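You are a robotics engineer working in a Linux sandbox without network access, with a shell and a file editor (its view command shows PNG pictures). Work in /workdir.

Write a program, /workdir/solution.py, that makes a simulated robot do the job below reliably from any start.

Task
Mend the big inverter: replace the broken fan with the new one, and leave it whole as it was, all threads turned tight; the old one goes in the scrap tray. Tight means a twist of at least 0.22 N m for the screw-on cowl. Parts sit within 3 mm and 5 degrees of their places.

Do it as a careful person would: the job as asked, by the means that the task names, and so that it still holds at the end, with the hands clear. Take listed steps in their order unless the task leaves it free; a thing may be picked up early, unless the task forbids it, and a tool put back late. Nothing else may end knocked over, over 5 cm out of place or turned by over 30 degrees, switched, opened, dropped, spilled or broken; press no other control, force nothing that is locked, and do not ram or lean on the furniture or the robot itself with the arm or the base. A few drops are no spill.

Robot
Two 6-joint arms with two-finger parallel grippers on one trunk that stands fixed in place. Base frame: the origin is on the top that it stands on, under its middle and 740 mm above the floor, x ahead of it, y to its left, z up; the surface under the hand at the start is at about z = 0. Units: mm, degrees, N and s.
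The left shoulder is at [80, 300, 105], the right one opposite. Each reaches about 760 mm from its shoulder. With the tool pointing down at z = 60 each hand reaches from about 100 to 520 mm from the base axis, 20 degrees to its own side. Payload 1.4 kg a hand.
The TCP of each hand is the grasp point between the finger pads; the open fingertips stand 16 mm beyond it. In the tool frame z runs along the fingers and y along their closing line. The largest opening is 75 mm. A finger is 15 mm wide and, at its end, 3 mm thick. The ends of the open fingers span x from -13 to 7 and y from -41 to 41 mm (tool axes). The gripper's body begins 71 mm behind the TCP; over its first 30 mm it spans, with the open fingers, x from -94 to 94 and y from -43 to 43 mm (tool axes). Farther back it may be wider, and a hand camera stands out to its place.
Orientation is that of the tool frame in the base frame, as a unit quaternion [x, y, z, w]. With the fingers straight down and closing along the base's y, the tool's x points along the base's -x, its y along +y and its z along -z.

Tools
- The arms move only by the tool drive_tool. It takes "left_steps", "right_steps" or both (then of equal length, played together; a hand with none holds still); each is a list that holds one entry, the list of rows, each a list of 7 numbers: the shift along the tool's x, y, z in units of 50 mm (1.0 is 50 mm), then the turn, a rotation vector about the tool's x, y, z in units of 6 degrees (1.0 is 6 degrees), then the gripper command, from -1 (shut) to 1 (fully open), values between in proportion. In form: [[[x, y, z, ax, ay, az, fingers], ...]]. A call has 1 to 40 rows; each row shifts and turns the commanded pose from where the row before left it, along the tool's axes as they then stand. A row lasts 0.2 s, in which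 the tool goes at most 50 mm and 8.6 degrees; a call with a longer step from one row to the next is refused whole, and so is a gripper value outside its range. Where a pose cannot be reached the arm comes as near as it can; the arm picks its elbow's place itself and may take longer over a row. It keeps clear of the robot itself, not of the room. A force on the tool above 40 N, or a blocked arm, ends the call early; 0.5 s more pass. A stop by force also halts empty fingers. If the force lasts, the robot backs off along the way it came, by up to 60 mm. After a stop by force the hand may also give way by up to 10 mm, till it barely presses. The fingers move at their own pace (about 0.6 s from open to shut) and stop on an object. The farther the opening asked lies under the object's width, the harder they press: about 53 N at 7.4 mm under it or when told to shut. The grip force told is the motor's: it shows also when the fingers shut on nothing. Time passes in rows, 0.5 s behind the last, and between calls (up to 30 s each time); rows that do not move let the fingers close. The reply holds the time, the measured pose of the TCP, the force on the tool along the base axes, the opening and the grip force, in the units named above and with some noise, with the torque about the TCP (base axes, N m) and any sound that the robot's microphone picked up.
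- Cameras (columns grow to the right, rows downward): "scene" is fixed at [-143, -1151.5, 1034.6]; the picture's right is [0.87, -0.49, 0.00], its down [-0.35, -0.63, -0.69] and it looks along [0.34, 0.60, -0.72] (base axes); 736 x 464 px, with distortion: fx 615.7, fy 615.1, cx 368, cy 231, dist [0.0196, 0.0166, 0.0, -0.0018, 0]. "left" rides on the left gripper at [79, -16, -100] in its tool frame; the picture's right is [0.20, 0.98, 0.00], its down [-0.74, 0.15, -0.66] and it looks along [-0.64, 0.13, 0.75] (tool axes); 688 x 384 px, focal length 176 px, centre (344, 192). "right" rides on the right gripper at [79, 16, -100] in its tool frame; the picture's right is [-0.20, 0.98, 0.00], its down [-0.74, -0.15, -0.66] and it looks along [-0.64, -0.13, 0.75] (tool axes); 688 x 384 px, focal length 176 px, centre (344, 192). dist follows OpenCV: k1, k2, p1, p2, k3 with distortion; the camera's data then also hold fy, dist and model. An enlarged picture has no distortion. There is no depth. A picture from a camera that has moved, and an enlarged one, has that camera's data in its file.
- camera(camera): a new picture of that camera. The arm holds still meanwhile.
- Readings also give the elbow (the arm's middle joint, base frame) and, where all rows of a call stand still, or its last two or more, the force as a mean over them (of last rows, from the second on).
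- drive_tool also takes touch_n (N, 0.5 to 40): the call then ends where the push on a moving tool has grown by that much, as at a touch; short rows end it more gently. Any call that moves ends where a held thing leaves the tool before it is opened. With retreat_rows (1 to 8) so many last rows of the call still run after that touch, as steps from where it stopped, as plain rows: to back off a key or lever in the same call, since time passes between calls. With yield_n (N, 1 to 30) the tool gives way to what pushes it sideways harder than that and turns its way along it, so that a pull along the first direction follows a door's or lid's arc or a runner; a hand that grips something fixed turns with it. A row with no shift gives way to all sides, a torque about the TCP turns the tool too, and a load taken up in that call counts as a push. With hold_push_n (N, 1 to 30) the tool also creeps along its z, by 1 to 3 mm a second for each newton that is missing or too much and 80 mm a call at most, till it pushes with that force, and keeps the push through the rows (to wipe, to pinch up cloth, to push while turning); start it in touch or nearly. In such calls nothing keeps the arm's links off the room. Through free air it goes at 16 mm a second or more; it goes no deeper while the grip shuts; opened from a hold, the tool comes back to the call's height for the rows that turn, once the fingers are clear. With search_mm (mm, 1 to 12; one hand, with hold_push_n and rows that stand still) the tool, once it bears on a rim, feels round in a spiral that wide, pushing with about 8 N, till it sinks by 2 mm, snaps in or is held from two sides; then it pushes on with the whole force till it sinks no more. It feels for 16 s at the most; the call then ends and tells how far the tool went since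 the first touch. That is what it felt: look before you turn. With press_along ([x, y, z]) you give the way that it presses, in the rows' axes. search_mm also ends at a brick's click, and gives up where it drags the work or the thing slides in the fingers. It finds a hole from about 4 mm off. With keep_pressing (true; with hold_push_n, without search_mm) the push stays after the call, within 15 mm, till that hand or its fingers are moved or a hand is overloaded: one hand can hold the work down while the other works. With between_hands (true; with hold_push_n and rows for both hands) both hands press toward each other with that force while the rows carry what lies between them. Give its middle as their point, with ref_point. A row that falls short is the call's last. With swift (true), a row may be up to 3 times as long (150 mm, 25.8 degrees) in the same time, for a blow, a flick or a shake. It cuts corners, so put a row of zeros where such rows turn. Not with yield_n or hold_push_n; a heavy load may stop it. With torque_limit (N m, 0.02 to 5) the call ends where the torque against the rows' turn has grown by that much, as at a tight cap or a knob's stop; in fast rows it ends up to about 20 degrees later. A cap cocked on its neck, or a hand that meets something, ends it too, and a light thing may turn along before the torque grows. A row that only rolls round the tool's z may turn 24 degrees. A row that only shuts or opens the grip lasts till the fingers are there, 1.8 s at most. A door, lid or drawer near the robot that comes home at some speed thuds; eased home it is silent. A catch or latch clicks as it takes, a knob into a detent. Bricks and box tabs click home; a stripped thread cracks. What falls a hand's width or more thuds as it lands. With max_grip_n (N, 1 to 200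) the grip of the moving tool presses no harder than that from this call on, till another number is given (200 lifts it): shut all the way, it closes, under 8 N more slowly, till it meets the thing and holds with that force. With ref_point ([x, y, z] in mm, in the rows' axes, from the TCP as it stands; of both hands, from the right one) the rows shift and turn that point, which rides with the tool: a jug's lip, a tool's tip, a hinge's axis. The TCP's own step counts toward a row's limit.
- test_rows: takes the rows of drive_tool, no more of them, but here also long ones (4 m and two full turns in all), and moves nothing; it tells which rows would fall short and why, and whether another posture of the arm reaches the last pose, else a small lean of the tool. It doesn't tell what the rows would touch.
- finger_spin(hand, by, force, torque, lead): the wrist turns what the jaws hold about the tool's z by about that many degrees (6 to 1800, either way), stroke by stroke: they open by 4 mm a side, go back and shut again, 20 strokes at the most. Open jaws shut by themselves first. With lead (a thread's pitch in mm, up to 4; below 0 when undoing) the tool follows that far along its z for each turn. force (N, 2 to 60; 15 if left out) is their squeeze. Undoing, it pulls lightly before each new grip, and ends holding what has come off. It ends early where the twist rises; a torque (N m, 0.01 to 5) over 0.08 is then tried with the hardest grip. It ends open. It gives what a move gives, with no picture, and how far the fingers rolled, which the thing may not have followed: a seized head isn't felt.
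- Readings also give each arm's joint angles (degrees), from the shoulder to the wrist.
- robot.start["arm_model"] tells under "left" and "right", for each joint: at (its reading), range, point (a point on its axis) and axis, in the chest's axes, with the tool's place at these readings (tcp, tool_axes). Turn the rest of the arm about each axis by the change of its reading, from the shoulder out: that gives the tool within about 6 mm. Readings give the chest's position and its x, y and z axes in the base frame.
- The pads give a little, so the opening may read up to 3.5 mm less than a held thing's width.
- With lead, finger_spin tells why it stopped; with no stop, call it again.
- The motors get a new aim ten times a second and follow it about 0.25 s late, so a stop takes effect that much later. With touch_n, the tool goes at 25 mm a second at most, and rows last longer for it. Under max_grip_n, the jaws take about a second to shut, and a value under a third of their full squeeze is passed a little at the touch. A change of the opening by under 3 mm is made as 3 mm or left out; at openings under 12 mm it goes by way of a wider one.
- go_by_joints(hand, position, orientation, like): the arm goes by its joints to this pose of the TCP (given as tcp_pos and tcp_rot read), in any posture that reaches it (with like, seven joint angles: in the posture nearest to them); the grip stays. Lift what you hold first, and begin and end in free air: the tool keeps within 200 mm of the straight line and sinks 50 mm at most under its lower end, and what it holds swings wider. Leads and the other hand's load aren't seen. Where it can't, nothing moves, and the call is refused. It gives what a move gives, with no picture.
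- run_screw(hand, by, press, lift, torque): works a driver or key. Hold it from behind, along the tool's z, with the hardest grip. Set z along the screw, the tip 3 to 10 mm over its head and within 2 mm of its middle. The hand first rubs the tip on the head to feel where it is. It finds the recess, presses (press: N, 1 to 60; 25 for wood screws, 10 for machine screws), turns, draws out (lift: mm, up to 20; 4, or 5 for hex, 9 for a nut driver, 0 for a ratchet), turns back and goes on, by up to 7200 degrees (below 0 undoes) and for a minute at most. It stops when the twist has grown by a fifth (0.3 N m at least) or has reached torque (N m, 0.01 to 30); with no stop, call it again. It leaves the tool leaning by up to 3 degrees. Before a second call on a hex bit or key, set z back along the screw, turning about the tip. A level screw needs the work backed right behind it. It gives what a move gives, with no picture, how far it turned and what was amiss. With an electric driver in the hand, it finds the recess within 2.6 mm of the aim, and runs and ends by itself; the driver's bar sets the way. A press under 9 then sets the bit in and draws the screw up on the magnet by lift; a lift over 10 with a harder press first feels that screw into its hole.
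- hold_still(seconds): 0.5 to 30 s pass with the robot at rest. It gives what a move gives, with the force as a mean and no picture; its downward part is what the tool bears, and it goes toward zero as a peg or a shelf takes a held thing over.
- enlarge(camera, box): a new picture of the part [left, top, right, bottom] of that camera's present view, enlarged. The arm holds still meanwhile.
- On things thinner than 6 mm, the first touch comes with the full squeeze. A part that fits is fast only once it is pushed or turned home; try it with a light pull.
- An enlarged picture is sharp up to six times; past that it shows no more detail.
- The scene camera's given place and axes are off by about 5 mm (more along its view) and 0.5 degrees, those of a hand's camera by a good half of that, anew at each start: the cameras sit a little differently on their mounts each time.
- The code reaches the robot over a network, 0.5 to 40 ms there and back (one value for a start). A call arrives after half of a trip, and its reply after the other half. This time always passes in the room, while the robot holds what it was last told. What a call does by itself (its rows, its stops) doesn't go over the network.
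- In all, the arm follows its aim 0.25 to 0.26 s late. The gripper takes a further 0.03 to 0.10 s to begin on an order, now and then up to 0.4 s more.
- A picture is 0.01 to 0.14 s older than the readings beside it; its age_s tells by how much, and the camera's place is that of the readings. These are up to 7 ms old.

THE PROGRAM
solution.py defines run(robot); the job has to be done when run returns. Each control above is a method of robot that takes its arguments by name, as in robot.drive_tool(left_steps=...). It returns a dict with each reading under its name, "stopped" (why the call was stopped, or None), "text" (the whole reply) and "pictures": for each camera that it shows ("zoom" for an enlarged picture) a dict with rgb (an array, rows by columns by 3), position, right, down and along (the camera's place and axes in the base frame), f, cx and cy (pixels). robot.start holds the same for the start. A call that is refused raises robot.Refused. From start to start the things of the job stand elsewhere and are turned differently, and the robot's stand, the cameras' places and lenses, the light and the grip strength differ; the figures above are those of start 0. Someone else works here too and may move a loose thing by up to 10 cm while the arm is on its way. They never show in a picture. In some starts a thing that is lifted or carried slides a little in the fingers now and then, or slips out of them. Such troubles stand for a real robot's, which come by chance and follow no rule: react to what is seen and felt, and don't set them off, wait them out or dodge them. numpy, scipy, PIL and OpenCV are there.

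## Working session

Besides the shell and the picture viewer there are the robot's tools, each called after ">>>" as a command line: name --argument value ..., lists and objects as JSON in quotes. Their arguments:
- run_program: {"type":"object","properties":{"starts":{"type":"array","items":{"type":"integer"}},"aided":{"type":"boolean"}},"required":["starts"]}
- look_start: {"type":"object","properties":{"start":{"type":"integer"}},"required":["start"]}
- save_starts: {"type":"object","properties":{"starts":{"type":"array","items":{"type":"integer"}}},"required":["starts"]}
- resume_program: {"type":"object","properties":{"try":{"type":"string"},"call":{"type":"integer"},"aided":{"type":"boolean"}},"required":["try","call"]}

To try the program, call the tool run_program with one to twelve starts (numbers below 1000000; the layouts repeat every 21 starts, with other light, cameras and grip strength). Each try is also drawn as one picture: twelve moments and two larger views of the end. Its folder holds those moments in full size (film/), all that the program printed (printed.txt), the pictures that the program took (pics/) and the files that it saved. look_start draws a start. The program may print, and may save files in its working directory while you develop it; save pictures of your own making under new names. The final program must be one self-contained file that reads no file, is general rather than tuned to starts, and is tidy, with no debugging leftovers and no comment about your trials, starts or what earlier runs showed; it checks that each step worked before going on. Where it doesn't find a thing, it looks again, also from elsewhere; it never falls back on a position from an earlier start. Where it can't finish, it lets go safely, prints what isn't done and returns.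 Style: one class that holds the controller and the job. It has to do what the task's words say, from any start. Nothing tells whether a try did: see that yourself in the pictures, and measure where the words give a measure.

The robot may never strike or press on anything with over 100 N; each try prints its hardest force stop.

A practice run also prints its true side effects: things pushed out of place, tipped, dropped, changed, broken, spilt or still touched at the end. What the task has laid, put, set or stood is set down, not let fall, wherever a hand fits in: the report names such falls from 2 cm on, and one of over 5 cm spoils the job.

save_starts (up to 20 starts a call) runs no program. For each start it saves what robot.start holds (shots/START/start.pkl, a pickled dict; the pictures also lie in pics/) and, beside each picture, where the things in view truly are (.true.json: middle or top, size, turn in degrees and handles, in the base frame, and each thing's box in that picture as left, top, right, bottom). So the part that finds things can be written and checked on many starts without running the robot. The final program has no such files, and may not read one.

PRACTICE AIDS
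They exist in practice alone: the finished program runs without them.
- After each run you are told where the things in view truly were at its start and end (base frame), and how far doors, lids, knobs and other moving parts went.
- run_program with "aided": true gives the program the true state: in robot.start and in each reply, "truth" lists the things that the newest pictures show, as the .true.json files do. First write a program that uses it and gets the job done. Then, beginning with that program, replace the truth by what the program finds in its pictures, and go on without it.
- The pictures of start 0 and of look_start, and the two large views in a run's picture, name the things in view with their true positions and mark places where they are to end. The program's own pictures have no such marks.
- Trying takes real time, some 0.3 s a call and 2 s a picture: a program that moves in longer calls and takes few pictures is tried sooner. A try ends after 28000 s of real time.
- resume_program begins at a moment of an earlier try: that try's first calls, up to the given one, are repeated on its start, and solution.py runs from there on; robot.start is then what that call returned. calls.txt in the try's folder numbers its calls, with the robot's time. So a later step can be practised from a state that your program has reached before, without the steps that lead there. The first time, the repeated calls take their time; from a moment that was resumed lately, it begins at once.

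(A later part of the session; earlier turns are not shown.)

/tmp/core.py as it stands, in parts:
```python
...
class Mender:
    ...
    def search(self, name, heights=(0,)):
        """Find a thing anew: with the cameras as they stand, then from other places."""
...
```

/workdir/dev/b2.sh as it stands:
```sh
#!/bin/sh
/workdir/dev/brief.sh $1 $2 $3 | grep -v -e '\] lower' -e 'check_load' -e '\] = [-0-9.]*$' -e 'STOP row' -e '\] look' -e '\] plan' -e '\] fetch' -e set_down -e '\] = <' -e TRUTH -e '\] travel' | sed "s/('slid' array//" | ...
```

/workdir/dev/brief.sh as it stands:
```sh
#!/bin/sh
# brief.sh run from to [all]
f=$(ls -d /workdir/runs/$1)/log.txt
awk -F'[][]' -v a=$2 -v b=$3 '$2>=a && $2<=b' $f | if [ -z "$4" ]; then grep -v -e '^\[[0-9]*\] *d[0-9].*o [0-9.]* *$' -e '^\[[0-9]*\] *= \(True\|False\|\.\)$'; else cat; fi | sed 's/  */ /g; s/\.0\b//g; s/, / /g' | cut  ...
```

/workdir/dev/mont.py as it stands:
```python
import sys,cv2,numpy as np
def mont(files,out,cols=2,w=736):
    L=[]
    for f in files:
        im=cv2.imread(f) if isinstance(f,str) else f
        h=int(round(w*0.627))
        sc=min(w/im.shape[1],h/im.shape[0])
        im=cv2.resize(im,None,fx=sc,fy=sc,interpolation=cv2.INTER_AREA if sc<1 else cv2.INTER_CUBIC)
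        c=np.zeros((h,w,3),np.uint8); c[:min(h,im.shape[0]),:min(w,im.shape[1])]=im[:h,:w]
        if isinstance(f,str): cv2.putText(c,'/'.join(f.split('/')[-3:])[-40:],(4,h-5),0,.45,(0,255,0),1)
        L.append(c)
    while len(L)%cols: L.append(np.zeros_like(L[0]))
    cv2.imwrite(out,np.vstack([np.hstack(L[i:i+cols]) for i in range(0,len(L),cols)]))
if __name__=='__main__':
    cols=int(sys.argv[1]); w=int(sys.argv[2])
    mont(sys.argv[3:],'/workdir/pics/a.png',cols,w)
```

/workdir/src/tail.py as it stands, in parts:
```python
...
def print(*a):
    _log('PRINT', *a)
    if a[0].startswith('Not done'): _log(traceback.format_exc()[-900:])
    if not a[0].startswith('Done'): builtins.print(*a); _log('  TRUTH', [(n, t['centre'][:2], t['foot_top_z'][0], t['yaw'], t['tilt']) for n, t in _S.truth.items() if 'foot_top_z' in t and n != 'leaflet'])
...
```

>>> run_program --starts '[115,116,117,118,119,120,121,122,123,124,125,126]' --aided true

```text
start 115: the program ran to its end; ended at 1097 s after 440 calls; force stops 0; side effects: none; picture: runs/052_start115/film.png
truly, at the start (base frame, mm): big inverter middle [277.0, -156.0, 49.0], turned -162.0 degrees; new fan middle [299.0, 188.0, 21.0], turned -85.0 degrees; screw-on cowl middle [234.0, -170.0, 118.0], turned -162.0 degrees; mend scrap top [422.0, -478.0, 4.0], turned -72.0 degrees; scrap tray middle [422.0, -478.0, 15.0], turned -72.0 degrees; leaflet middle [646.0, -137.0, 203.0], turned -89.0 degrees
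truly, at the end (base frame, mm): big inverter middle [277.0, -156.0, 49.0], turned -162.0 degrees; dust filter middle [337.0, -454.0, 35.0], turned 117.0 degrees; new fan middle [299.0, 188.0, 21.0], turned -85.0 degrees; screw-on cowl middle [228.0, -31.0, 32.0], turned -110.0 degrees; broken fan middle [234.0, -170.0, 76.0], turned -162.0 degrees; mend scrap top [422.0, -478.0, 4.0], turned -72.0 degrees
inject cowl remove_cowl
Setback: the cowl slipped out of the hand.
inject filter remove_filter

start 116: the program ran to its end; ended at 1188 s after 836 calls; force stops 0; side effects: mend cowl was dropped, not set down; mend fan old was dropped, not set down; picture: runs/052_start116/film.png
truly, at the start (base frame, mm): big inverter middle [402.0, 321.0, 49.0], turned -89.0 degrees; new fan middle [190.0, 200.0, 21.0], turned 48.0 degrees; screw-on cowl middle [403.0, 276.0, 118.0], turned -89.0 degrees; mend scrap top [414.0, -150.0, 4.0], turned -72.0 degrees; scrap tray middle [414.0, -150.0, 15.0], turned -72.0 degrees
truly, at the end (base frame, mm): big inverter middle [402.0, 321.0, 49.0], turned -89.0 degrees; dust filter middle [404.0, 275.0, 102.0], turned 151.0 degrees; screw-on cowl middle [403.0, 276.0, 124.0], turned 166.0 degrees; broken fan middle [415.0, -149.0, 25.0], turned -162.0 degrees; mend scrap top [414.0, -150.0, 4.0], turned -72.0 degrees; scrap tray middle [414.0, -150.0, 15.0], turned -72.0 degrees
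inject cowl remove_cowl
Setback: the cowl slipped out of the hand.
inject filter remove_filter
Setback: the filter slipped out of the hand.
inject old fan scrap_old_fan
Setback: the old fan slipped out of the hand.
inject new fan fit_new_fan
Setback: the new fan slipped out of the hand.
Setback: the new fan slipped out of the hand.
inject cowl fit_cowl
Setback: the cowl slipped out of the hand.

start 117: the program ran to its end; ended at 1231 s after 747 calls; force stops 0; side effects: none; picture: runs/052_start117/film.png
truly, at the start (base frame, mm): big inverter middle [359.0, -201.0, 49.0], turned -92.0 degrees; new fan middle [121.0, -170.0, 21.0], turned 103.0 degrees; screw-on cowl middle [358.0, -246.0, 118.0], turned -90.0 degrees; mend scrap top [296.0, -593.0, 4.0], turned -76.0 degrees; scrap tray middle [296.0, -593.0, 15.0], turned -76.0 degrees
truly, at the end (base frame, mm): big inverter middle [359.0, -201.0, 49.0], turned -92.0 degrees; dust filter middle [359.0, -245.0, 102.0], turned 148.0 degrees; screw-on cowl middle [360.0, 138.0, 32.0], turned 95.0 degrees; broken fan middle [292.0, -598.0, 25.0], turned -148.0 degrees; mend scrap top [291.0, -596.0, 4.0], turned -72.0 degrees
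inject cowl remove_cowl
Setback: the cowl slipped out of the hand.
inject filter remove_filter
Setback: the filter slipped out of the hand.
inject old fan scrap_old_fan
Setback: the old fan slipped out of the hand.
inject filter fit_filter
Setback: the filter slipped out of the hand.
inject cowl fit_cowl

start 118: the program ran to its end; ended at 1245 s after 661 calls; force stops 0; side effects: none; picture: runs/052_start118/film.png
truly, at the start (base frame, mm): big inverter middle [280.0, -311.0, 49.0], turned -124.0 degrees; new fan middle [309.0, -71.0, 21.0], turned -132.0 degrees; screw-on cowl middle [255.0, -348.0, 118.0], turned -124.0 degrees; mend scrap top [227.0, -573.0, 4.0], turned -55.0 degrees; leaflet middle [649.0, -361.0, 203.0], turned -87.0 degrees; scrap tray middle [227.0, -573.0, 15.0], turned -55.0 degrees
truly, at the end (base frame, mm): big inverter middle [280.0, -311.0, 49.0], turned -124.0 degrees; dust filter middle [383.0, -503.0, 17.0], turned -10.0 degrees; new fan middle [254.0, -346.0, 103.0], turned -133.0 degrees; screw-on cowl middle [182.0, 51.0, 32.0], turned -159.0 degrees; broken fan middle [227.0, -575.0, 25.0], turned -146.0 degrees; mend scrap top [227.0, -579.0, 4.0], turned -56.0 degrees; scrap tray middle [227.0, -579.0, 15.0], turned -56.0 degrees; leaflet middle [649.0, -361.0, 203.0], turned -87.0 degrees
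inject cowl remove_cowl
Setback: the cowl slipped out of the hand.
inject filter remove_filter
Setback: the filter slipped out of the hand.
inject old fan scrap_old_fan
Setback: the old fan slipped out of the hand.
inject new fan fit_new_fan
Setback: the new fan slipped out of the hand.

start 119: the program ran to its end; ended at 1021 s after 660 calls; force stops 0; side effects: none; picture: runs/052_start119/film.png
truly, at the start (base frame, mm): big inverter middle [358.0, -151.0, 49.0], turned -91.0 degrees; new fan middle [298.0, 196.0, 21.0], turned 77.0 degrees; screw-on cowl middle [358.0, -196.0, 118.0], turned -91.0 degrees; mend scrap top [365.0, -539.0, 4.0], turned -119.0 degrees; scrap tray middle [365.0, -539.0, 15.0], turned -119.0 degrees; leaflet middle [657.0, -87.0, 203.0], turned -93.0 degrees
truly, at the end (base frame, mm): big inverter middle [358.0, -151.0, 49.0], turned -91.0 degrees; dust filter middle [357.0, -196.0, 102.0], turned -151.0 degrees; new fan middle [358.0, -196.0, 76.0], turned 89.0 degrees; screw-on cowl middle [358.0, -196.0, 124.0], turned -151.0 degrees; broken fan middle [365.0, -539.0, 25.0], turned -119.0 degrees; mend scrap top [365.0, -539.0, 4.0], turned -119.0 degrees; scrap tray middle [365.0, -539.0, 15.0], turned -119.0 degrees
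inject cowl remove_cowl
Setback: the cowl slipped out of the hand.
Setback: the old fan slipped out of the hand.
inject filter fit_filter
Setback: the filter slipped out of the hand.
inject cowl fit_cowl
Setback: the cowl slipped out of the hand.

start 120: the program ran to its end; ended at 1020 s after 670 calls; force stops 0; side effects: none; picture: runs/052_start120/film.png
truly, at the start (base frame, mm): big inverter middle [422.0, -299.0, 49.0], turned -94.0 degrees; new fan middle [396.0, -97.0, 21.0], turned -176.0 degrees; screw-on cowl middle [420.0, -344.0, 118.0], turned -94.0 degrees; mend scrap top [225.0, -608.0, 4.0], turned -117.0 degrees; scrap tray middle [225.0, -608.0, 15.0], turned -117.0 degrees
truly, at the end (base frame, mm): big inverter middle [423.0, -299.0, 49.0], turned -94.0 degrees; dust filter middle [421.0, -344.0, 102.0], turned 147.0 degrees; screw-on cowl middle [420.0, -344.0, 124.0], turned 86.0 degrees; broken fan middle [222.0, -600.0, 25.0], turned -116.0 degrees; mend scrap top [224.0, -599.0, 4.0], turned -116.0 degrees; scrap tray middle [224.0, -599.0, 15.0], turned -116.0 degrees; leaflet middle [656.0, -277.0, 203.0], turned -90.0 degrees
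inject filter remove_filter
Setback: the filter slipped out of the hand.
Setback: something is in the way of the filter.
inject new fan fit_new_fan
Setback: the new fan slipped out of the hand.
inject filter fit_filter
Setback: the filter slipped out of the hand.
inject cowl fit_cowl
Setback: the cowl slipped out of the hand.

start 121: the program ran to its end; ended at 1019 s after 684 calls; force stops 0; side effects: none; picture: runs/052_start121/film.png
truly, at the start (base frame, mm): big inverter middle [339.0, 321.0, 49.0], turned -53.0 degrees; new fan middle [314.0, 627.0, 21.0], turned -174.0 degrees; screw-on cowl middle [366.0, 285.0, 118.0], turned -53.0 degrees; mend scrap top [307.0, -79.0, 4.0], turned -75.0 degrees; scrap tray middle [307.0, -79.0, 15.0], turned -75.0 degrees; leaflet middle [645.0, 218.0, 203.0], turned -92.0 degrees
truly, at the end (base frame, mm): big inverter middle [339.0, 321.0, 49.0], turned -53.0 degrees; dust filter middle [367.0, 284.0, 102.0], turned -53.0 degrees; screw-on cowl middle [366.0, 285.0, 124.0], turned 97.0 degrees; broken fan middle [310.0, -84.0, 25.0], turned -61.0 degrees; mend scrap top [307.0, -79.0, 4.0], turned -75.0 degrees; scrap tray middle [307.0, -79.0, 15.0], turned -75.0 degrees; leaflet middle [645.0, 218.0, 203.0], turned -92.0 degrees
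inject filter fit_filter
Setback: the filter slipped out of the hand.
inject cowl fit_cowl
Setback: the cowl slipped out of the hand.

start 122: the program ran to its end; ended at 821 s after 608 calls; force stops 1, the hardest at 61 N; side effects: none; picture: runs/052_start122/film.png
truly, at the start (base frame, mm): big inverter middle [362.0, -145.0, 49.0], turned -111.0 degrees; new fan middle [376.0, 176.0, 21.0], turned 48.0 degrees; screw-on cowl middle [346.0, -187.0, 118.0], turned -111.0 degrees; mend scrap top [333.0, -451.0, 4.0], turned -124.0 degrees; scrap tray middle [333.0, -451.0, 15.0], turned -124.0 degrees; leaflet middle [654.0, -52.0, 203.0], turned -93.0 degrees
truly, at the end (base frame, mm): big inverter middle [362.0, -145.0, 49.0], turned -111.0 degrees; dust filter middle [347.0, -186.0, 102.0], turned -171.0 degrees; new fan middle [346.0, -187.0, 76.0], turned 69.0 degrees; screw-on cowl middle [346.0, -187.0, 124.0], turned -80.0 degrees; broken fan middle [332.0, -449.0, 25.0], turned 146.0 degrees; mend scrap top [333.0, -451.0, 4.0], turned -124.0 degrees; scrap tray middle [333.0, -451.0, 15.0], turned -124.0 degrees
inject filter remove_filter
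Setback: the filter slipped out of the hand.
inject old fan scrap_old_fan
Setback: the right arm met something.
Setback: the old fan slipped out of the hand.
Setback: the new fan was not seen well enough to calibrate the left arm.
inject new fan fit_new_fan
Setback: the new fan slipped out of the hand.
inject cowl fit_cowl
Setback: the cowl slipped out of the hand.

start 123: the program ran to its end; ended at 1001 s after 645 calls; force stops 0; side effects: none; picture: runs/052_start123/film.png
truly, at the start (base frame, mm): big inverter middle [298.0, -240.0, 49.0], turned -133.0 degrees; new fan middle [181.0, -28.0, 21.0], turned 113.0 degrees; screw-on cowl middle [267.0, -273.0, 118.0], turned -133.0 degrees; mend scrap top [229.0, -643.0, 4.0], turned -109.0 degrees; leaflet middle [633.0, -240.0, 203.0], turned -90.0 degrees; scrap tray middle [229.0, -643.0, 15.0], turned -109.0 degrees
truly, at the end (base frame, mm): big inverter middle [298.0, -240.0, 49.0], turned -133.0 degrees; dust filter middle [269.0, -272.0, 102.0], turned -134.0 degrees; screw-on cowl middle [267.0, -273.0, 124.0], turned 17.0 degrees; broken fan middle [235.0, -652.0, 25.0], turned 12.0 degrees; mend scrap top [233.0, -652.0, 4.0], turned -108.0 degrees; scrap tray middle [233.0, -652.0, 15.0], turned -108.0 degrees; leaflet middle [633.0, -240.0, 203.0], turned -90.0 degrees
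inject cowl remove_cowl
Setback: the cowl slipped out of the hand.
inject old fan scrap_old_fan
Setback: the old fan slipped out of the hand.
inject new fan fit_new_fan
Setback: the new fan slipped out of the hand.
Setback: the new fan slipped out of the hand.
inject cowl fit_cowl
Setback: the cowl slipped out of the hand.

start 124: the program ran to its end; ended at 889 s after 622 calls; force stops 0; side effects: none; picture: runs/052_start124/film.png
truly, at the start (base frame, mm): big inverter middle [375.0, -279.0, 49.0], turned -94.0 degrees; new fan middle [174.0, -92.0, 21.0], turned 16.0 degrees; screw-on cowl middle [372.0, -324.0, 118.0], turned -94.0 degrees; mend scrap top [294.0, -622.0, 4.0], turned -53.0 degrees; leaflet middle [647.0, -354.0, 203.0], turned -94.0 degrees; scrap tray middle [294.0, -622.0, 15.0], turned -53.0 degrees
truly, at the end (base frame, mm): big inverter middle [375.0, -279.0, 49.0], turned -94.0 degrees; dust filter middle [373.0, -325.0, 102.0], turned 146.0 degrees; screw-on cowl middle [420.0, -793.0, 32.0], turned -119.0 degrees; broken fan middle [275.0, -637.0, 25.0], turned -59.0 degrees; mend scrap top [277.0, -636.0, 4.0], turned -59.0 degrees; scrap tray middle [277.0, -636.0, 15.0], turned -59.0 degrees; leaflet middle [647.0, -354.0, 203.0], turned -94.0 degrees
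inject cowl remove_cowl
Setback: the cowl slipped out of the hand.
inject filter remove_filter
Setback: the filter slipped out of the hand.
inject old fan scrap_old_fan
Setback: the old fan slipped out of the hand.
inject filter fit_filter
Setback: the filter slipped out of the hand.
Setback: no grip on the cowl was within reach.
Setback: no grip on the cowl was within reach.
Setback: no grip on the cowl was within reach.
Setback: no grip on the cowl was within reach.
Setback: no grip on the cowl was within reach.
Setback: no grip on the cowl was within reach.
Setback: no grip on the cowl was within reach.
Setback: no grip on the cowl was within reach.
Setback: no grip on the cowl was within reach.
Setback: no grip on the cowl was within reach.
Not done (no grip on the cowl was within reach): screw the cowl on tight.

start 125: the program ran to its end; ended at 1272 s after 781 calls; force stops 0; side effects: none; picture: runs/052_start125/film.png
truly, at the start (base frame, mm): big inverter middle [364.0, -264.0, 49.0], turned -90.0 degrees; new fan middle [261.0, -74.0, 21.0], turned 36.0 degrees; screw-on cowl middle [364.0, -309.0, 118.0], turned -25.0 degrees; mend scrap top [311.0, -551.0, 4.0], turned -91.0 degrees; scrap tray middle [311.0, -551.0, 15.0], turned -91.0 degrees; leaflet middle [641.0, -268.0, 203.0], turned -90.0 degrees
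truly, at the end (base frame, mm): big inverter middle [364.0, -264.0, 49.0], turned -90.0 degrees; dust filter middle [365.0, -310.0, 102.0], turned 151.0 degrees; screw-on cowl middle [333.0, 22.0, 32.0], turned 137.0 degrees; broken fan middle [311.0, -552.0, 25.0], turned 89.0 degrees; mend scrap top [311.0, -551.0, 4.0], turned -91.0 degrees; leaflet middle [641.0, -268.0, 203.0], turned -90.0 degrees
inject cowl remove_cowl
Setback: the cowl slipped out of the hand.
inject filter remove_filter
Setback: the filter slipped out of the hand.
inject old fan scrap_old_fan
Setback: the old fan slipped out of the hand.
Setback: the old fan slipped out of the hand.
inject new fan fit_new_fan
Setback: the new fan slipped out of the hand.
inject filter fit_filter
Setback: the filter slipped out of the hand.
Setback: the fingers were stopped short of the filter.
inject cowl fit_cowl
Setback: the cowl slipped out of the hand.

start 126: the program ran to its end; ended at 1051 s after 716 calls; force stops 0; side effects: none; picture: runs/052_start126/film.png
truly, at the start (base frame, mm): big inverter middle [292.0, -315.0, 49.0], turned -123.0 degrees; new fan middle [253.0, -46.0, 21.0], turned -151.0 degrees; screw-on cowl middle [267.0, -353.0, 118.0], turned -123.0 degrees; mend scrap top [198.0, -585.0, 4.0], turned -67.0 degrees; leaflet middle [644.0, -352.0, 203.0], turned -91.0 degrees; scrap tray middle [198.0, -585.0, 15.0], turned -67.0 degrees
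truly, at the end (base frame, mm): big inverter middle [292.0, -315.0, 49.0], turned -123.0 degrees; dust filter middle [268.0, -352.0, 102.0], turned 117.0 degrees; screw-on cowl middle [267.0, -353.0, 124.0], turned -18.0 degrees; broken fan middle [197.0, -585.0, 25.0], turned -158.0 degrees; mend scrap top [198.0, -585.0, 4.0], turned -67.0 degrees; scrap tray middle [198.0, -585.0, 15.0], turned -67.0 degrees; leaflet middle [644.0, -352.0, 203.0], turned -91.0 degrees
inject cowl remove_cowl
Setback: the cowl slipped out of the hand.
inject filter remove_filter
Setback: the filter slipped out of the hand.
inject new fan fit_new_fan
Setback: the new fan slipped out of the hand.
inject cowl fit_cowl
Setback: the cowl slipped out of the hand.
```

```bash
cd /workdir; for s in 115 116 117 118 119 120 121 122 123 124 125 126; do echo "$s: $(grep -E 'STEP|INJECT|Setback: the [a-z ]* slipped' runs/052_start$s/log.txt | grep -v lambda | sed -E 's/ +PRINT Setback.*/ found/; s/ +STEP [a-z_]* real / /; s/ +INJECT/ INJ/' | tr '\n' ' ' | cut -c1-420)"; done
```

```text
115: [0] 0s [56] 70s [148] INJ cowl 0.79 [166] found [166] 537s [187] INJ filter 0.74 
116: [0] 0s [42] 63s [131] INJ cowl 0.72 [153] found [264] 1131s [288] INJ filter 0.18 [301] found [342] 1445s [368] INJ old fan 0.45 [377] found [501] 1704s [532] INJ new fan 0.47 [564] found [647] found [695] 2190s [763] 2277s [783] INJ cowl 0.23 [795] found 
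117: [0] 0s [50] 71s [141] INJ cowl 0.79 [162] found [271] 1181s [293] INJ filter 0.74 [310] found [354] 1521s [376] INJ old fan 0.82 [446] found [524] 2142s [570] 2204s [588] INJ filter 0.55 [610] found [708] 2493s [727] INJ cowl 0.44 
118: [0] 0s [49] 60s [133] INJ cowl 0.44 [154] found [203] 710s [227] INJ filter 0.59 [240] found [327] 1244s [348] INJ old fan 0.32 [396] found [441] 1683s [461] INJ new fan 0.78 [482] found 
119: [0] 0s [43] 65s [128] INJ cowl 0.56 [161] found [277] 1446s [322] 1505s [353] found [396] 1710s [482] 1842s [499] INJ filter 0.16 [510] found [582] 2051s [602] INJ cowl 0.23 [613] found 
120: [0] 0s [43] 63s [164] 274s [187] INJ filter 0.72 [210] found [272] 813s [314] 877s [335] INJ new fan 0.46 [348] found [396] 1159s [414] INJ filter 0.81 [432] found [477] 1515s [508] INJ cowl 0.76 [535] found 
121: [0] 0s [66] 85s [173] 276s [217] 343s [257] 408s [308] 476s [326] INJ filter 0.21 [336] found [380] 648s [401] INJ cowl 0.75 [443] found 
122: [0] 0s [41] 51s [155] 255s [174] INJ filter 0.6 [183] found [183] 369s [205] INJ old fan 0.46 [272] found [309] 1023s [401] INJ new fan 0.57 [410] found [464] 1300s [531] 1389s [549] INJ cowl 0.13 [567] found 
123: [0] 0s [49] 59s [128] INJ cowl 0.43 [149] found [199] 699s [242] 756s [263] INJ old fan 0.82 [303] found [345] 1272s [365] INJ new fan 0.57 [387] found [432] found [527] 1811s [570] 1868s [587] INJ cowl 0.13 [605] found 
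124: [0] 0s [48] 62s [134] INJ cowl 0.68 [153] found [153] 502s [175] INJ filter 0.27 [188] found [228] 775s [250] INJ old fan 0.68 [307] found [446] 1652s [505] 1738s [523] INJ filter 0.28 [532] found [577] 1876s 
125: [0] 0s [56] 72s [139] INJ cowl 0.71 [164] found [210] 717s [232] INJ filter 0.82 [241] found [241] 808s [265] INJ old fan 0.65 [297] found [324] found [450] 1653s [470] INJ new fan 0.12 [479] found [527] 1781s [545] INJ filter 0.66 [577] found [743] 2496s [765] INJ cowl 0.28 [780] found 
126: [0] 0s [49] 65s [139] INJ cowl 0.14 [152] found [191] 595s [215] INJ filter 0.85 [224] found [224] 679s [269] 753s [288] INJ new fan 0.28 [310] found [484] 1321s [540] 1397s [558] INJ cowl 0.62 [579] found 
```

```bash
cd /workdir && dev/b2.sh 052_start115 230 440 150 | grep -v -e approach -e study | head -60
```

```text
[237] t43 filter FAIL truth ([337 -454 35] 26)
[241] t44 filter FAIL truth ([337 -454 35] 26)
[246] t45 filter FAIL truth ([337 -454 35] 26)
[250] t46 filter FAIL truth ([337 -454 35] 26)
[257] t47 filter FAIL truth ([337 -454 35] 26)
[261] t48 filter FAIL truth ([337 -454 35] 26)
[268] t49 filter FAIL truth ([337 -454 35] 26)
[273] t50 filter FAIL truth ([337 -454 35] 26)
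[285] t51 filter FAIL truth ([337 -454 35] 26)
[289] t52 filter FAIL truth ([337 -454 35] 26)
[294] t53 filter FAIL truth ([337 -454 35] 26)
[298] t54 filter FAIL truth ([337 -454 35] 26)
[305] t55 filter OK [ 227.7 -173.6 107.5] lean 176 axis [ 0.1 0. -1. ] truth ([337 -454 35] 26)
[309] t56 filter OK [ 234.1 -178.7 103.7] lean 176 axis [ 0. 0.1 -1. ] truth ([337 -454 35] 26)
[314] t57 filter OK [ 226.8 -172.8 108.3] lean 176 axis [ 0.1 0. -1. ] truth ([337 -454 35] 26)
[318] t58 filter OK [ 234.4 -172.7 96.2] lean 170 axis [ 0.1 0.1 -1. ] truth ([337 -454 35] 26)
[329] t59 filter FAIL truth ([337 -454 35] 26)
[334] t60 filter FAIL truth ([337 -454 35] 26)
[339] t61 filter OK [ 353.4 -170.4 89.2] lean 87 axis [-0.5 0.9 0.1] truth ([337 -454 35] 26)
[344] t62 filter OK [ 359.1 -176.1 90.9] lean 95 axis [ 0.3 -0.9 -0.1] truth ([337 -454 35] 26)
[349] t63 filter FAIL truth ([337 -454 35] 26)
[353] t64 filter FAIL truth ([337 -454 35] 26)
[359] t65 filter FAIL truth ([337 -454 35] 26)
[363] t66 filter FAIL truth ([337 -454 35] 26)
[374] t67 filter FAIL truth ([337 -454 35] 26)
[378] t68 filter FAIL truth ([337 -454 35] 26)
[384] t69 filter FAIL truth ([337 -454 35] 26)
[389] t70 filter FAIL truth ([337 -454 35] 26)
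[396] t71 filter FAIL truth ([337 -454 35] 26)
[401] t72 filter FAIL truth ([337 -454 35] 26)
[408] t73 filter FAIL truth ([337 -454 35] 26)
[413] t74 filter FAIL truth ([337 -454 35] 26)
[424] t75 filter FAIL truth ([337 -454 35] 26)
[430] t76 filter FAIL truth ([337 -454 35] 26)
[435] t77 filter FAIL truth ([337 -454 35] 26)
[440] t78 filter FAIL truth ([337 -454 35] 26)
[440] PRINT Not done: dev time limit
```

```bash
cd /workdir && dev/b2.sh 052_start115 180 300 150 | grep -v -e approach | head -40; echo; dev/b2.sh 052_start124 130 156 150;  dev/b2.sh 052_start124 575 610 150 | head
```

```text
[182] clasp right filter grip(w17 c1 phi10)
[186] v34 filter OK <240.1 -164.8 123.9 y-162.1 l1.6> 0.91 93 ([-0.8 0.2 0.1 0.2 -0.4 -0.1])) truth ([237 -166] 121 -162 1)
[187] INJECT filter 0.74
[188] find_fallen right
[190] search filter
[191] study filter [ 284.7 -297.7 0. ]
[196] t35 filter FAIL truth ([337 -454 35] 26)
[200] t36 filter FAIL truth ([337 -454 35] 26)
[200] study filter [ 504. -428. 0.]
[204] t37 filter FAIL truth ([337 -454 35] 26)
[209] t38 filter FAIL truth ([337 -454 35] 26)
[210] study filter [ 376. -324. 0.]
[214] t39 filter FAIL truth ([337 -454 35] 26)
[218] t40 filter FAIL truth ([337 -454 35] 26)
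[218] study filter [ 312. -236. 88.]
[223] t41 filter OK [ 348. -167.2 85.1] lean 82 axis [-0.3 0.9 0.1] truth ([337 -454 35] 26)
[227] t42 filter FAIL truth ([337 -454 35] 26)
[231] study filter [ 484. -360. 0.]
[237] t43 filter FAIL truth ([337 -454 35] 26)
[241] t44 filter FAIL truth ([337 -454 35] 26)
[241] study filter [ 468. -608. 0.]
[246] t45 filter FAIL truth ([337 -454 35] 26)
[250] t46 filter FAIL truth ([337 -454 35] 26)
[251] study filter [320. -88. 88.]
[257] t47 filter FAIL truth ([337 -454 35] 26)
[261] t48 filter FAIL truth ([337 -454 35] 26)
[261] study filter [ 484. -316. 0.]
[268] t49 filter FAIL truth ([337 -454 35] 26)
[273] t50 filter FAIL truth ([337 -454 35] 26)
[279] study filter [ 380. -480. 0.]
[285] t51 filter FAIL truth ([337 -454 35] 26)
[289] t52 filter FAIL truth ([337 -454 35] 26)
[289] study filter [ 476. -220. 0.]
[294] t53 filter FAIL truth ([337 -454 35] 26)
[298] t54 filter FAIL truth ([337 -454 35] 26)
[299] study filter [ 236.7 -168.2 80.9]

[133] v22 cowl OK <375.4 -326.7 133.6 y130.9 l1.5> 0.93 100 ([-0.4 0.8 -0.  -0.6 -0.6 -0.4])) truth ([376 -325] 131 -49 2)
[133] approach right <401.4 -524.2 64.4 y-30.4 l19.6> [ 0. 0. 72.]
[134] INJECT cowl 0.68
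[135] find_fallen right
[137] search cowl
[138] study cowl [ 410.1 -480.5 0. ]
[138] approach right <410.1 -480.5 155 y-27.3 l12>
[143] t23 cowl FAIL truth ([420 -793 32] 0)
[143] approach right <410.1 -480.5 155 y22.7 l12>
[148] t24 cowl FAIL truth ([420 -793 32] 0)
[148] study cowl [ 412. -788. 0.]
[148] approach right <412 -788 155 y-54.2 l12>
[153] t25 cowl OK [ 412.4 -798.1 38.3] lean 1 axis [0. 0. 1.] truth ([420 -793 32] 0)
[153] v26 cowl OK <412.2 -798.7 6.4 y60.5 l1.1> 0.95 125 truth ([420 -793] 0 -119 0)
[153] PRINT Setback: the cowl slipped out of the hand.
[153] PRINT Done: take the cowl off.
[153] STEP remove_filter real 502s
[153] inspect filter
[576] v83 inverter OK <371.7 -326 1.3 y-94.2 l0.1> 0.91 102 truth ([375 -279] 0 -94 0)
[577] v84 filter OK <371.9 -326.2 86.6 y-94.1 l0.3> 0.92 120 truth ([373 -325] 85 146 0)
[577] PRINT Done: put the filter back.
[577] STEP fit_cowl real 1876s
[577] insert cowl .
[577] search cowl
[578] check_place right cowl [ 400. -764. 0.] <412.2 -798.7 6.4 y60.5 l1.1>
[579] v85 cowl OK <414.4 -794.1 -0.5 y60.6 l0.2> 0.96 125 truth ([420 -793] 0 -119 0)
[579] PRINT Setback: no grip on the cowl was within reach.
[579] insert cowl .
```

```bash
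cd /workdir && ls runs/052_start115/pics | grep -E "(scene|right).png" | tr '\n' ' '; cat dev/ov.py | head -40
```

```text
000_right.png 000_scene.png 008_scene.png 043_right.png 044_scene.png 051_right.png 053_scene.png 059_right.png 176_right.png 219_right.png 241_scene.png 265_right.png 287_scene.png 317_right.png 338_scene.png 364_right.png 387_scene.png 412_right.png 434_scene.png 463_right.png import sys, pickle, cv2, numpy as np
sys.path.insert(0,'/tmp')
import core
from core import *
import __main__; __main__.Record=Record
TN={'cowl': 'screw-on cowl', 'filter': 'dust filter', 'old fan': 'broken fan', 'tray': 'scrap tray', 'inverter': 'big inverter'}
def rundir(run):
    import glob
    a,_,b=run.partition(".")
    return glob.glob(f"/workdir/runs/{int(a):03d}_start{b or chr(42)}")[0]
def load(run,n):
    import glob
    d=rundir(run)
    name,v,guesses,offsets,spread,bodies,r,p,t=pickle.load(open(f'{d}/v{n}.pkl','rb'))
    v.rgb=cv2.imdecode(v.rgb,1).astype(np.float32)
    return Record(name=name,view=v,guesses=guesses,offsets=offsets,spread=spread,bodies=bodies,r=r,p=p,t=t)
def draw(view,pose,shape,bodies,img=None,k=1,col=None):
    if img is None: img=cv2.resize(view.rgb.astype(np.uint8),None,fx=k,fy=k,interpolation=cv2.INTER_CUBIC)
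    e=visible(view,pose,shape,bodies)
    if len(e)==0: return img
    px,ac=edge_pixels(view,pose,e); f,ac,cl=find_edges(view,pose,e,2)
    good=(abs(((f-px)*ac).sum(1))<1.2)&(cl>0.1)
    for p,g,a in zip(px,good,ac):
        c=col or ((0,255,0) if g else (255,0,255)); q=((p+.5)*k-.5)
        cv2.circle(img,tuple(np.round(q*16).astype(int).tolist()),20,c,-1,cv2.LINE_AA,4)
    return img
def cov(s,pose): return [(pose,part,-0.8) for part in MODELS[s.name].solids]+list(s.bodies)
def save(imgs,cols=2,path='/workdir/pics/a.png'):
    h=max(i.shape[0] for i in imgs); w=max(i.shape[1] for i in imgs); rows=-(-len(imgs)//cols)
    M=np.zeros((rows*h,cols*w,3),np.uint8)
    for i,im in enumerate(imgs): M[i//cols*h:i//cols*h+im.shape[0],i%cols*w:i%cols*w+im.shape[1]]=im
    cv2.imwrite(path,M[...,::-1])
import os; REDO=os.environ.get('REDO')
_fit=core.fit; LAST=[None]
def f2(*a,**k):
    r=_fit(*a,**k); LAST.append(r); return r
core.fit=f2
def SPREAD(s): return {(5,5,3,0.5,0.5,5):ON_BENCH}.get(tuple(s.spread),s.spread)
def redo(s):
    m=MODELS[s.name]; LAST.clear(); hand=s.spread[1]<1; r=recognise(s.view,m,s.guesses,s.offsets,SPREAD(s),s.bodies,0.5 if hand else 0.6); p,share,count=max(LAST[1::2],key=lambda f:f[1]*f[2]/(f[2]+6))
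```

```bash
cd /workdir && R=runs/052_start115/pics; python3 dev/mont.py 2 640 $R/219_right.png $R/241_scene.png $R/317_right.png $R/338_scene.png
```

```text
(no output)
```

View /workdir/pics/a.png

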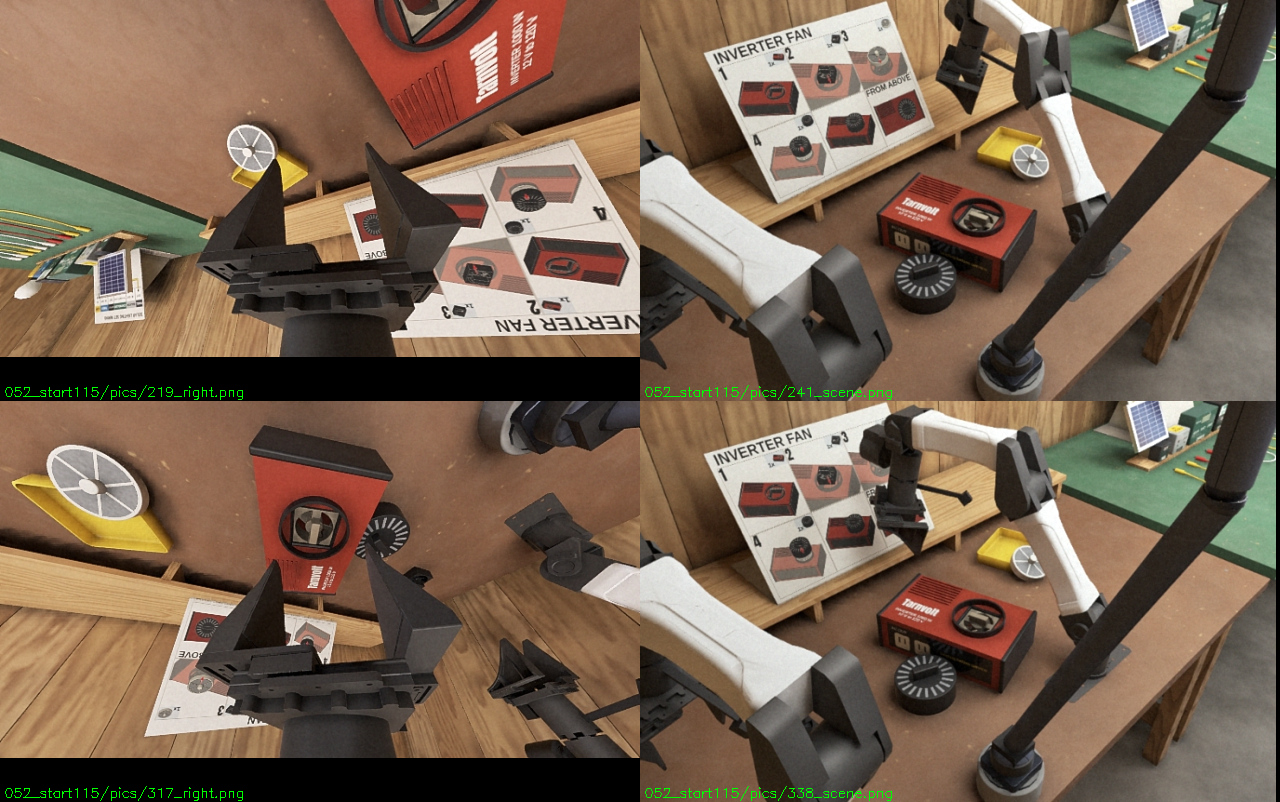

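```bash
cd /workdir && cat > dev/drops.py <<'EOF'
import re,sys,glob
for d in sorted(glob.glob(f'/workdir/runs/{sys.argv[1]}_start*')):
    cur=None
    for l in open(d+'/log.txt'):
        n=int(l[1:l.index(']')]) if l.startswith('[') else 0
        if 'find_fallen' in l: cur=dict(n=n,st=[],fail=0,ok=0,tr=None)
        if cur is None: continue
        m=re.search(r'study ([a-z ]+) \[(.*)\]',l)
        if m: cur['name']=m[1]; cur['st'].append([float(x) for x in m[2].split()]); cur['st'][-1].append('')
        m=re.search(r' t\d+ [a-z ]+ (OK|FAIL).*truth \(\[(.*)\], (\d+)',l)
        if m and cur['st']: cur['st'][-1][3]+='+' if m[1]=='OK' else '-'; cur['tr']=([round(float(x)) for x in m[2].split(',')],int(m[3]))
        if 'PRINT' in l:
            t=cur['tr'][0] if cur['tr'] else [0,0]
            print(d[-3:],cur['n'],n-cur['n'],cur.get('name'),cur['tr'],' '.join(f"{((s[0]-t[0])**2+(s[1]-t[1])**2)**.5:.0f}{'^' if s[2]>0 else ''}{s[3]}" for s in cur['st'])[:110],'' if 'slipped' in l else l[l.index('PRINT')+6:][:30].strip()); cur=None
EOF
python3 dev/drops.py 052; head -c 600 runs/052_start115/calls.txt; cat runs/052_start115/pics/219_right.json | head -c 600
```

```text
115 149 17 cowl ([228, -31, 32], 0) 63-- 22+ 
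115 188 252 filter ([337, -454, 35], 26) 165-- 169-- 136-- 219^+- 174-- 202-- 366^-- 202-- 50-- 272-- 303^++ 326^++ 262-- 311^++ 240-- 388^-- 174-- 626 Not done: dev time limit
116 132 21 cowl ([384, -24, 32], 155) 138-- 12++ 
116 289 12 filter ([403, 275, 102], 0) 44^++ 
116 369 8 old fan ([461, 123, 21], 0) 54+ 
116 533 31 new fan ([204, 292, 30], 90) 167^-- 123-- 4++ 
116 639 8 new fan ([347, 552, 21], 0) 10+ 
116 784 11 cowl ([363, 102, 32], 0) 36-+ 
117 142 20 cowl ([415, -463, 32], 155) 52-- 3++ 
117 294 16 filter ([477, -407, 17], 180) 47+++ 
117 377 69 old fan ([254, -375, 30], 90) 187-- 241-- 963 335-- 140^-- 19-- 21++ 
117 589 21 filter ([420, -477, 17], 180) 171^-- 12++ 
117 728 19 cowl ([360, 138, 32], 180) 243^-- 10+ Not done: dev time limit
118 134 20 cowl ([363, -680, 32], 155) 278-- 22++ 
118 228 12 filter ([370, -474, 17], 180) 21++ 
118 349 47 old fan ([272, -400, 118], 21) 55^-- 185-- 434-- 1103 8^++ 
118 462 20 new fan ([302, -279, 106], 0) 85^+- 6^++ 
118 499 162 new fan ([254, -346, 103], 27) 5^++++ 12^++ 1049 117-- 80-- 128-- 520-- 106^-- 109^-- 143-- 467-- 308-- 182-- 169-- 86^-- 194 Not done: dev time limit
119 129 32 cowl ([156, -157, 32], 155) 81-- 187^++ 12++ 
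119 341 12 old fan ([357, -200, 103], 23) 8^++ 
119 500 10 filter ([227, -112, 17], 0) 32+ 
119 603 10 cowl ([231, 25, 32], 0) 40+ 
120 188 22 filter ([412, -545, 17], 180) 42++ 12++ 
120 336 12 new fan ([425, -193, 107], 2) 30^++ 
120 415 17 filter ([423, -235, 102], 0) 52^-++ 
120 509 26 cowl ([160, -368, 32], 155) 265^++ 28++ 
121 327 9 filter ([429, 94, 17], 0) 33+ 
121 402 41 cowl ([159, 110, 32], 155) 271^++ 545+- 14++ 
122 175 8 filter ([282, -316, 17], 0) 20+ 
122 206 7 old fan None 482 Setback: the right arm met som
122 261 11 old fan ([323, -263, 108], 0) 4^++ 
122 402 8 new fan ([353, 153, 21], 0) 15+ 
122 550 17 cowl ([195, -88, 32], 0) 57-- 12+ 
123 129 20 cowl ([407, -568, 32], 155) 235-- 18++ 
123 264 39 old fan ([300, -401, 21], 0) 206-- 273-- 221^+- 18-+ 
123 366 21 new fan ([242, -123, 20], 146) 61^-- 4++ 
123 409 23 new fan ([178, 144, 20], 146) 111-- 16++ 
123 588 17 cowl ([448, -486, 32], 0) 100-- 4+ 
124 135 18 cowl ([420, -793, 32], 0) 313-- 9+ 
124 176 12 filter ([386, -343, 115], 0) 47^++ 
124 251 56 old fan ([330, -534, 20], 146) 42-- 123-- 118-- 1012 207^-- 19++ 
124 524 8 filter ([411, -484, 17], 0) 28+ 
125 140 24 cowl ([465, -2, 32], 155) 92-- 11++ 
125 233 8 filter ([227, -378, 17], 0) 27+ 
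125 266 31 old fan ([357, -426, 20], 146) 74-- 102^-- 19++ 
125 312 12 old fan ([364, -428, 20], 146) 10++ 
125 471 8 new fan ([303, -59, 21], 0) 44+ 
125 546 31 filter ([167, -337, 17], 180) 143^++ 251-- 13++ 
125 766 14 cowl ([333, 22, 32], 0) 50-+ 
126 140 12 cowl ([275, -360, 126], 9) 7^++ 
126 216 8 filter ([185, -199, 17], 0) 32+ 
126 289 21 new fan ([345, -12, 27], 127) 162^-- 5++ 
126 559 20 cowl ([325, -518, 32], 155) 114^-- 14++ 
1 1.9 s drive_tool
2 3.6 s drive_tool
3 5.8 s drive_tool
4 6.7 s drive_tool
5 8.8 s drive_tool
6 9.5 s drive_tool
7 9.6 s camera
8 9.7 s enlarge
9 10.8 s drive_tool
10 10.8 s test_rows
11 11.6 s drive_tool
12 13.9 s drive_tool
13 14.0 s enlarge
14 14.2 s enlarge
15 15.5 s test_rows
16 18.2 s drive_tool
17 19.2 s drive_tool
18 19.9 s drive_tool
19 20.0 s enlarge
20 20.5 s test_rows
21 24.6 s drive_tool
22 25.4 s drive_tool
23 26.1 s drive_tool
24 26.2 s enlarge
25 26.6 s test_rows
26 27.4 s drive_tool
27 29.7 s drive_tool
28 30.5 s drive_tool
29 30.5 s enlarge
30 30.9 s test_rows
31 33.2 s driv{"position": [192.4, -266.3, 271.6], "right": [0.4028, 0.9112, 0.0864], "down": [0.5275, -0.3083, 0.7916], "along": [0.748, -0.2732, -0.6049], "f": 175.9, "cx": 344.0, "cy": 192.0, "age_s": 0.041}
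```

```bash
cd /workdir && dev/b2.sh 052_start118 455 530 170 | head -50; echo; dev/brief.sh 052_start122 200 214 all | cut -c1-180
```

```text
[455] clasp right new fan grip(w36 c7 phi10)
[459] v68 new fan OK <313.7 -65.3 49.5 y47.7 l2.1> 0.85 82 ([ 0.4 0.2 -0.5 0.2 0.  0.3])) truth ([314 -67] 44 -132 1)
[459] approach right <255 -349.6 102.7 y-33.5 l9.7> [ 0. 0. 50.]
[461] INJECT new fan 0.78
[462] find_fallen right
[464] search new fan
[465] study new fan [ 256.5 -350.8 80.9]
[465] approach right <256.5 -350.8 193.9 y-14.5 l12>
[469] t69 new fan OK [ 247. -345.1 103.1] lean 3 axis [-0. 0. 1.] truth ([302 -279 106] 0)
[469] v70 new fan FAIL <244.7 -345 86.8 y56.4 l1.4> 0.58 64 truth ([302 -279] 85 -130 0)
[469] approach right <256.5 -350.8 193.9 y35.5 l12>
[473] t71 new fan FAIL truth ([302 -279 106] 0)
[473] study new fan [ 296. -280. 88.]
[473] approach right <296 -280 201 y4.8 l12>
[478] t72 new fan OK [ 303.1 -280.5 105.9] lean 1 axis [-0. -0. 1.] truth ([302 -279 106] 0)
[478] v73 new fan OK <303.2 -280.2 85.3 y50 l0.8> 0.94 114 truth ([302 -279] 85 -130 0)
[478] approach right <303.2 -280.4 201 y54.6 l12>
[482] t74 new fan OK [ 302.3 -279.7 106.9] lean 2 axis [ 0. -0. 1.] truth ([302 -279 106] 0)
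[482] v75 new fan OK <302.7 -279.1 85.6 y50 l0.7> 0.91 108 truth ([302 -279] 85 -130 0)
[482] PRINT Setback: the new fan slipped out of the hand.
[482] insert new fan ((0 0) (180 0))
[482] = (right grip(w12 c1 phi10) None)
[483] approach right <301.3 -280.9 130.9 y49.9 l10.7> [-0.2 -0.3 32. ]
[487] t76 new fan OK [ 302.8 -279.7 106.4] lean 2 axis [ 0. -0. 1.] truth ([302 -279 106] 0)
[487] v77 new fan OK <303.1 -279.2 85.6 y49.8 l0.9> 0.92 99 truth ([302 -279] 85 -130 0)
[493] clasp right new fan grip(w12 c1 phi10)
[497] v78 new fan OK <311.2 -278.7 138.9 y49.1 l2> 0.84 83 ([-0.4 0.2 -0.8 0.2 0.3 0.6])) truth ([309 -279] 136 -131 2)
[497] approach right <256 -352.5 102.6 y56.8 l10.1> [ 0. 0. 50.]
[499] find_fallen right
[501] search new fan
[502] study new fan [ 256.5 -350.8 80.9]
[502] approach right <256.5 -350.8 193.9 y-14.5 l12>
[506] t79 new fan OK [ 255.3 -348. 104. ] lean 26 axis [-0.1 0.4 0.9] truth ([254 -346 103] 27)
[506] v80 new fan OK <256.3 -356.4 85.7 y47.6 l25.1> 0.70 95 truth ([254 -346] 65 -133 27)
[506] approach right <255.6 -351.1 193.9 y34 l12>
[509] t81 new fan OK [ 255.2 -348. 103.8] lean 27 axis [-0.1 0.4 0.9] truth ([254 -346 103] 27)
[509] v82 new fan FAIL <256.6 -357.3 85.5 y46.8 l27.1> 0.65 75 truth ([254 -346] 65 -133 27)
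[509] approach right <255.6 -351.1 193.9 y-66 l12>
[512] t83 new fan OK [ 254.7 -347.4 105. ] lean 26 axis [-0. 0.4 0.9] truth ([254 -346 103] 27)
[512] v84 new fan FAIL <256.4 -356.7 86.2 y84.4 l26.4> 0.44 41 truth ([254 -346] 65 -133 27)
[512] approach right <235.8 -354.2 193.9 y9 l12>
[515] t85 new fan OK [ 254.6 -348.5 104.6] lean 27 axis [-0.1 0.4 0.9] truth ([254 -346 103] 27)
[515] v86 new fan FAIL <250.9 -359.1 93.9 y143.3 l29.2> 0.60 59 truth ([254 -346] 65 -133 27)
[515] study new fan [ 248. -356. 88.]
[515] approach right <248 -356 201 y-16.6 l12>
[519] t87 new fan OK [ 255.5 -347.6 104. ] lean 26 axis [-0.1 0.4 0.9] truth ([254 -346 103] 27)
[519] v88 new fan FAIL <257.3 -356.8 85.3 y47.1 l27> 0.63 85 truth ([254 -346] 65 -133 27)
[519] approach right <248 -356 201 y33.4 l12>
[522] t89 new fan OK [ 255. -347.9 104.2] lean 27 axis [-0.1 0.4 0.9] truth ([254 -346 103] 27)
[522] v90 new fan FAIL <256.9 -356.8 85.2 y47 l26.8> 0.64 74 truth ([254 -346] 65 -133 27)

[200] d1 <347.7 -186.5 101.3 y68.3 l10.4> e [-0.7 1.7 -0.2 0.2 0.2 0.4] F [-2.6 -0.8 0.6] Tz 0.01 o 11 
[201] d4 <348.6 -185.8 111 y68.4 l10.5> e [ 0.7 1. -2.4 0.1 -0.1 -0. ] F [-2.6 -1.2 -2.3] Tz -0.01 o 11 ['heard: pop']
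[202] d6 <350.7 -184.7 151.8 y68.5 l11> e [ 2. 1.1 -1.3 0.3 -0.6 0.1] F [-5.9 -2.1 -3.9] Tz -0.02 o 11 
[202] check_load right
[203] v31 old fan OK <351.2 -183.4 107 y-111.7 l1.1> 0.91 79 ('slid' array([ 0.6 0.3 -0.4 0.  -0.2 0.2])) truth ([350 -185] 105 -111 1)
[203] approach right <340.6 -443.6 48.8 y-34.1 l9.9> [ 0. 0. 45.]
[205] d1 <352.5 -184 158 y68.6 l11.3> e [ 1.9 0.6 -1.8 0.2 -0.3 -0. ] F [-2.8 -1.4 -4.1] Tz 0.01 o 11 
[205] INJECT old fan 0.46
[206] d10 <367.8 -312.5 159.2 y18.9 l9.6> e [ 19.3 -125.3 -0.2 -1.8 2.1 -49.8] F [3.6 -0.6 2] Tz 0.04 o 74.9 
[206] find_fallen right
[207] d1 <367.9 -312.4 159.2 y18.4 l9.7> e [ 0.1 0.1 0. 0. 0. -0.5] F [3.7 -0.6 1] Tz 0.04 o 74.9 
[208] d6 <371.2 -312.5 189.9 y17.9 l10.9> e [ 3.3 0.4 -0.2 -0.1 -0.3 -0.5] F [-1.1 -0.2 -2.5] Tz 0.03 o 74.9 
[208] search old fan
[209] study old fan [ 368.1 -311.9 0. ]
[209] approach right <368.1 -311.9 113 y-2.2 l12>
[211] d4 <367.9 -311 189.8 y-1.5 l11.5> e [-0.2 0.4 -0. -0.1 0.5 0.6] F [4.9 -0.9 3.4] Tz 0.03 o 74.9 
[212] d6 <362.5 -309.9 143.6 y-2.9 l12.8> e [-5.4 2.3 30.7 1.4 -0.8 -0.6] F [-3.8 -2.5 7.3] Tz 0.02 o 74.5 STOP row 6 the force on the tool passed its limit ['stops so far: 1 the h
[213] d6 <368.7 -312.8 175.8 y-2.7 l11.4> e [ 0.7 0.3 -1.1 -0. 0.6 -0.3] F [-5.8 0.6 -3.9] Tz -0.03 o 74.9 ['stops so far: 1 the hardest at 61 N']
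[213] PRINT Setback: the right arm met something.
[213] TRUTH [('big inverter' [362 -145] 0 -111 0) ('new fan' [376 176] 0 48 0) ('screw-on cowl' [177 -88] 0 -28 0) ('scrap tray' [333 -451] 0 -124 0) ('dust filter' [282 -316] 0 -1
[213] fetch old fan .
[213] plan old fan .
[213] = (right grip(w36 c11 phi0) None)
[214] d1 <367.6 -312.8 175.7 y-2.7 l11.2> e [-0.4 0.3 -1.2 -0. 0.8 -0.3] F [0.6 -0.5 0.2] Tz -0.03 o 52.8 ['stops so far: 1 the hardest at 61 N']
[214] approach right <368.1 -311.9 45.5 y-90 l0> [ 0. 0. 32.]
```

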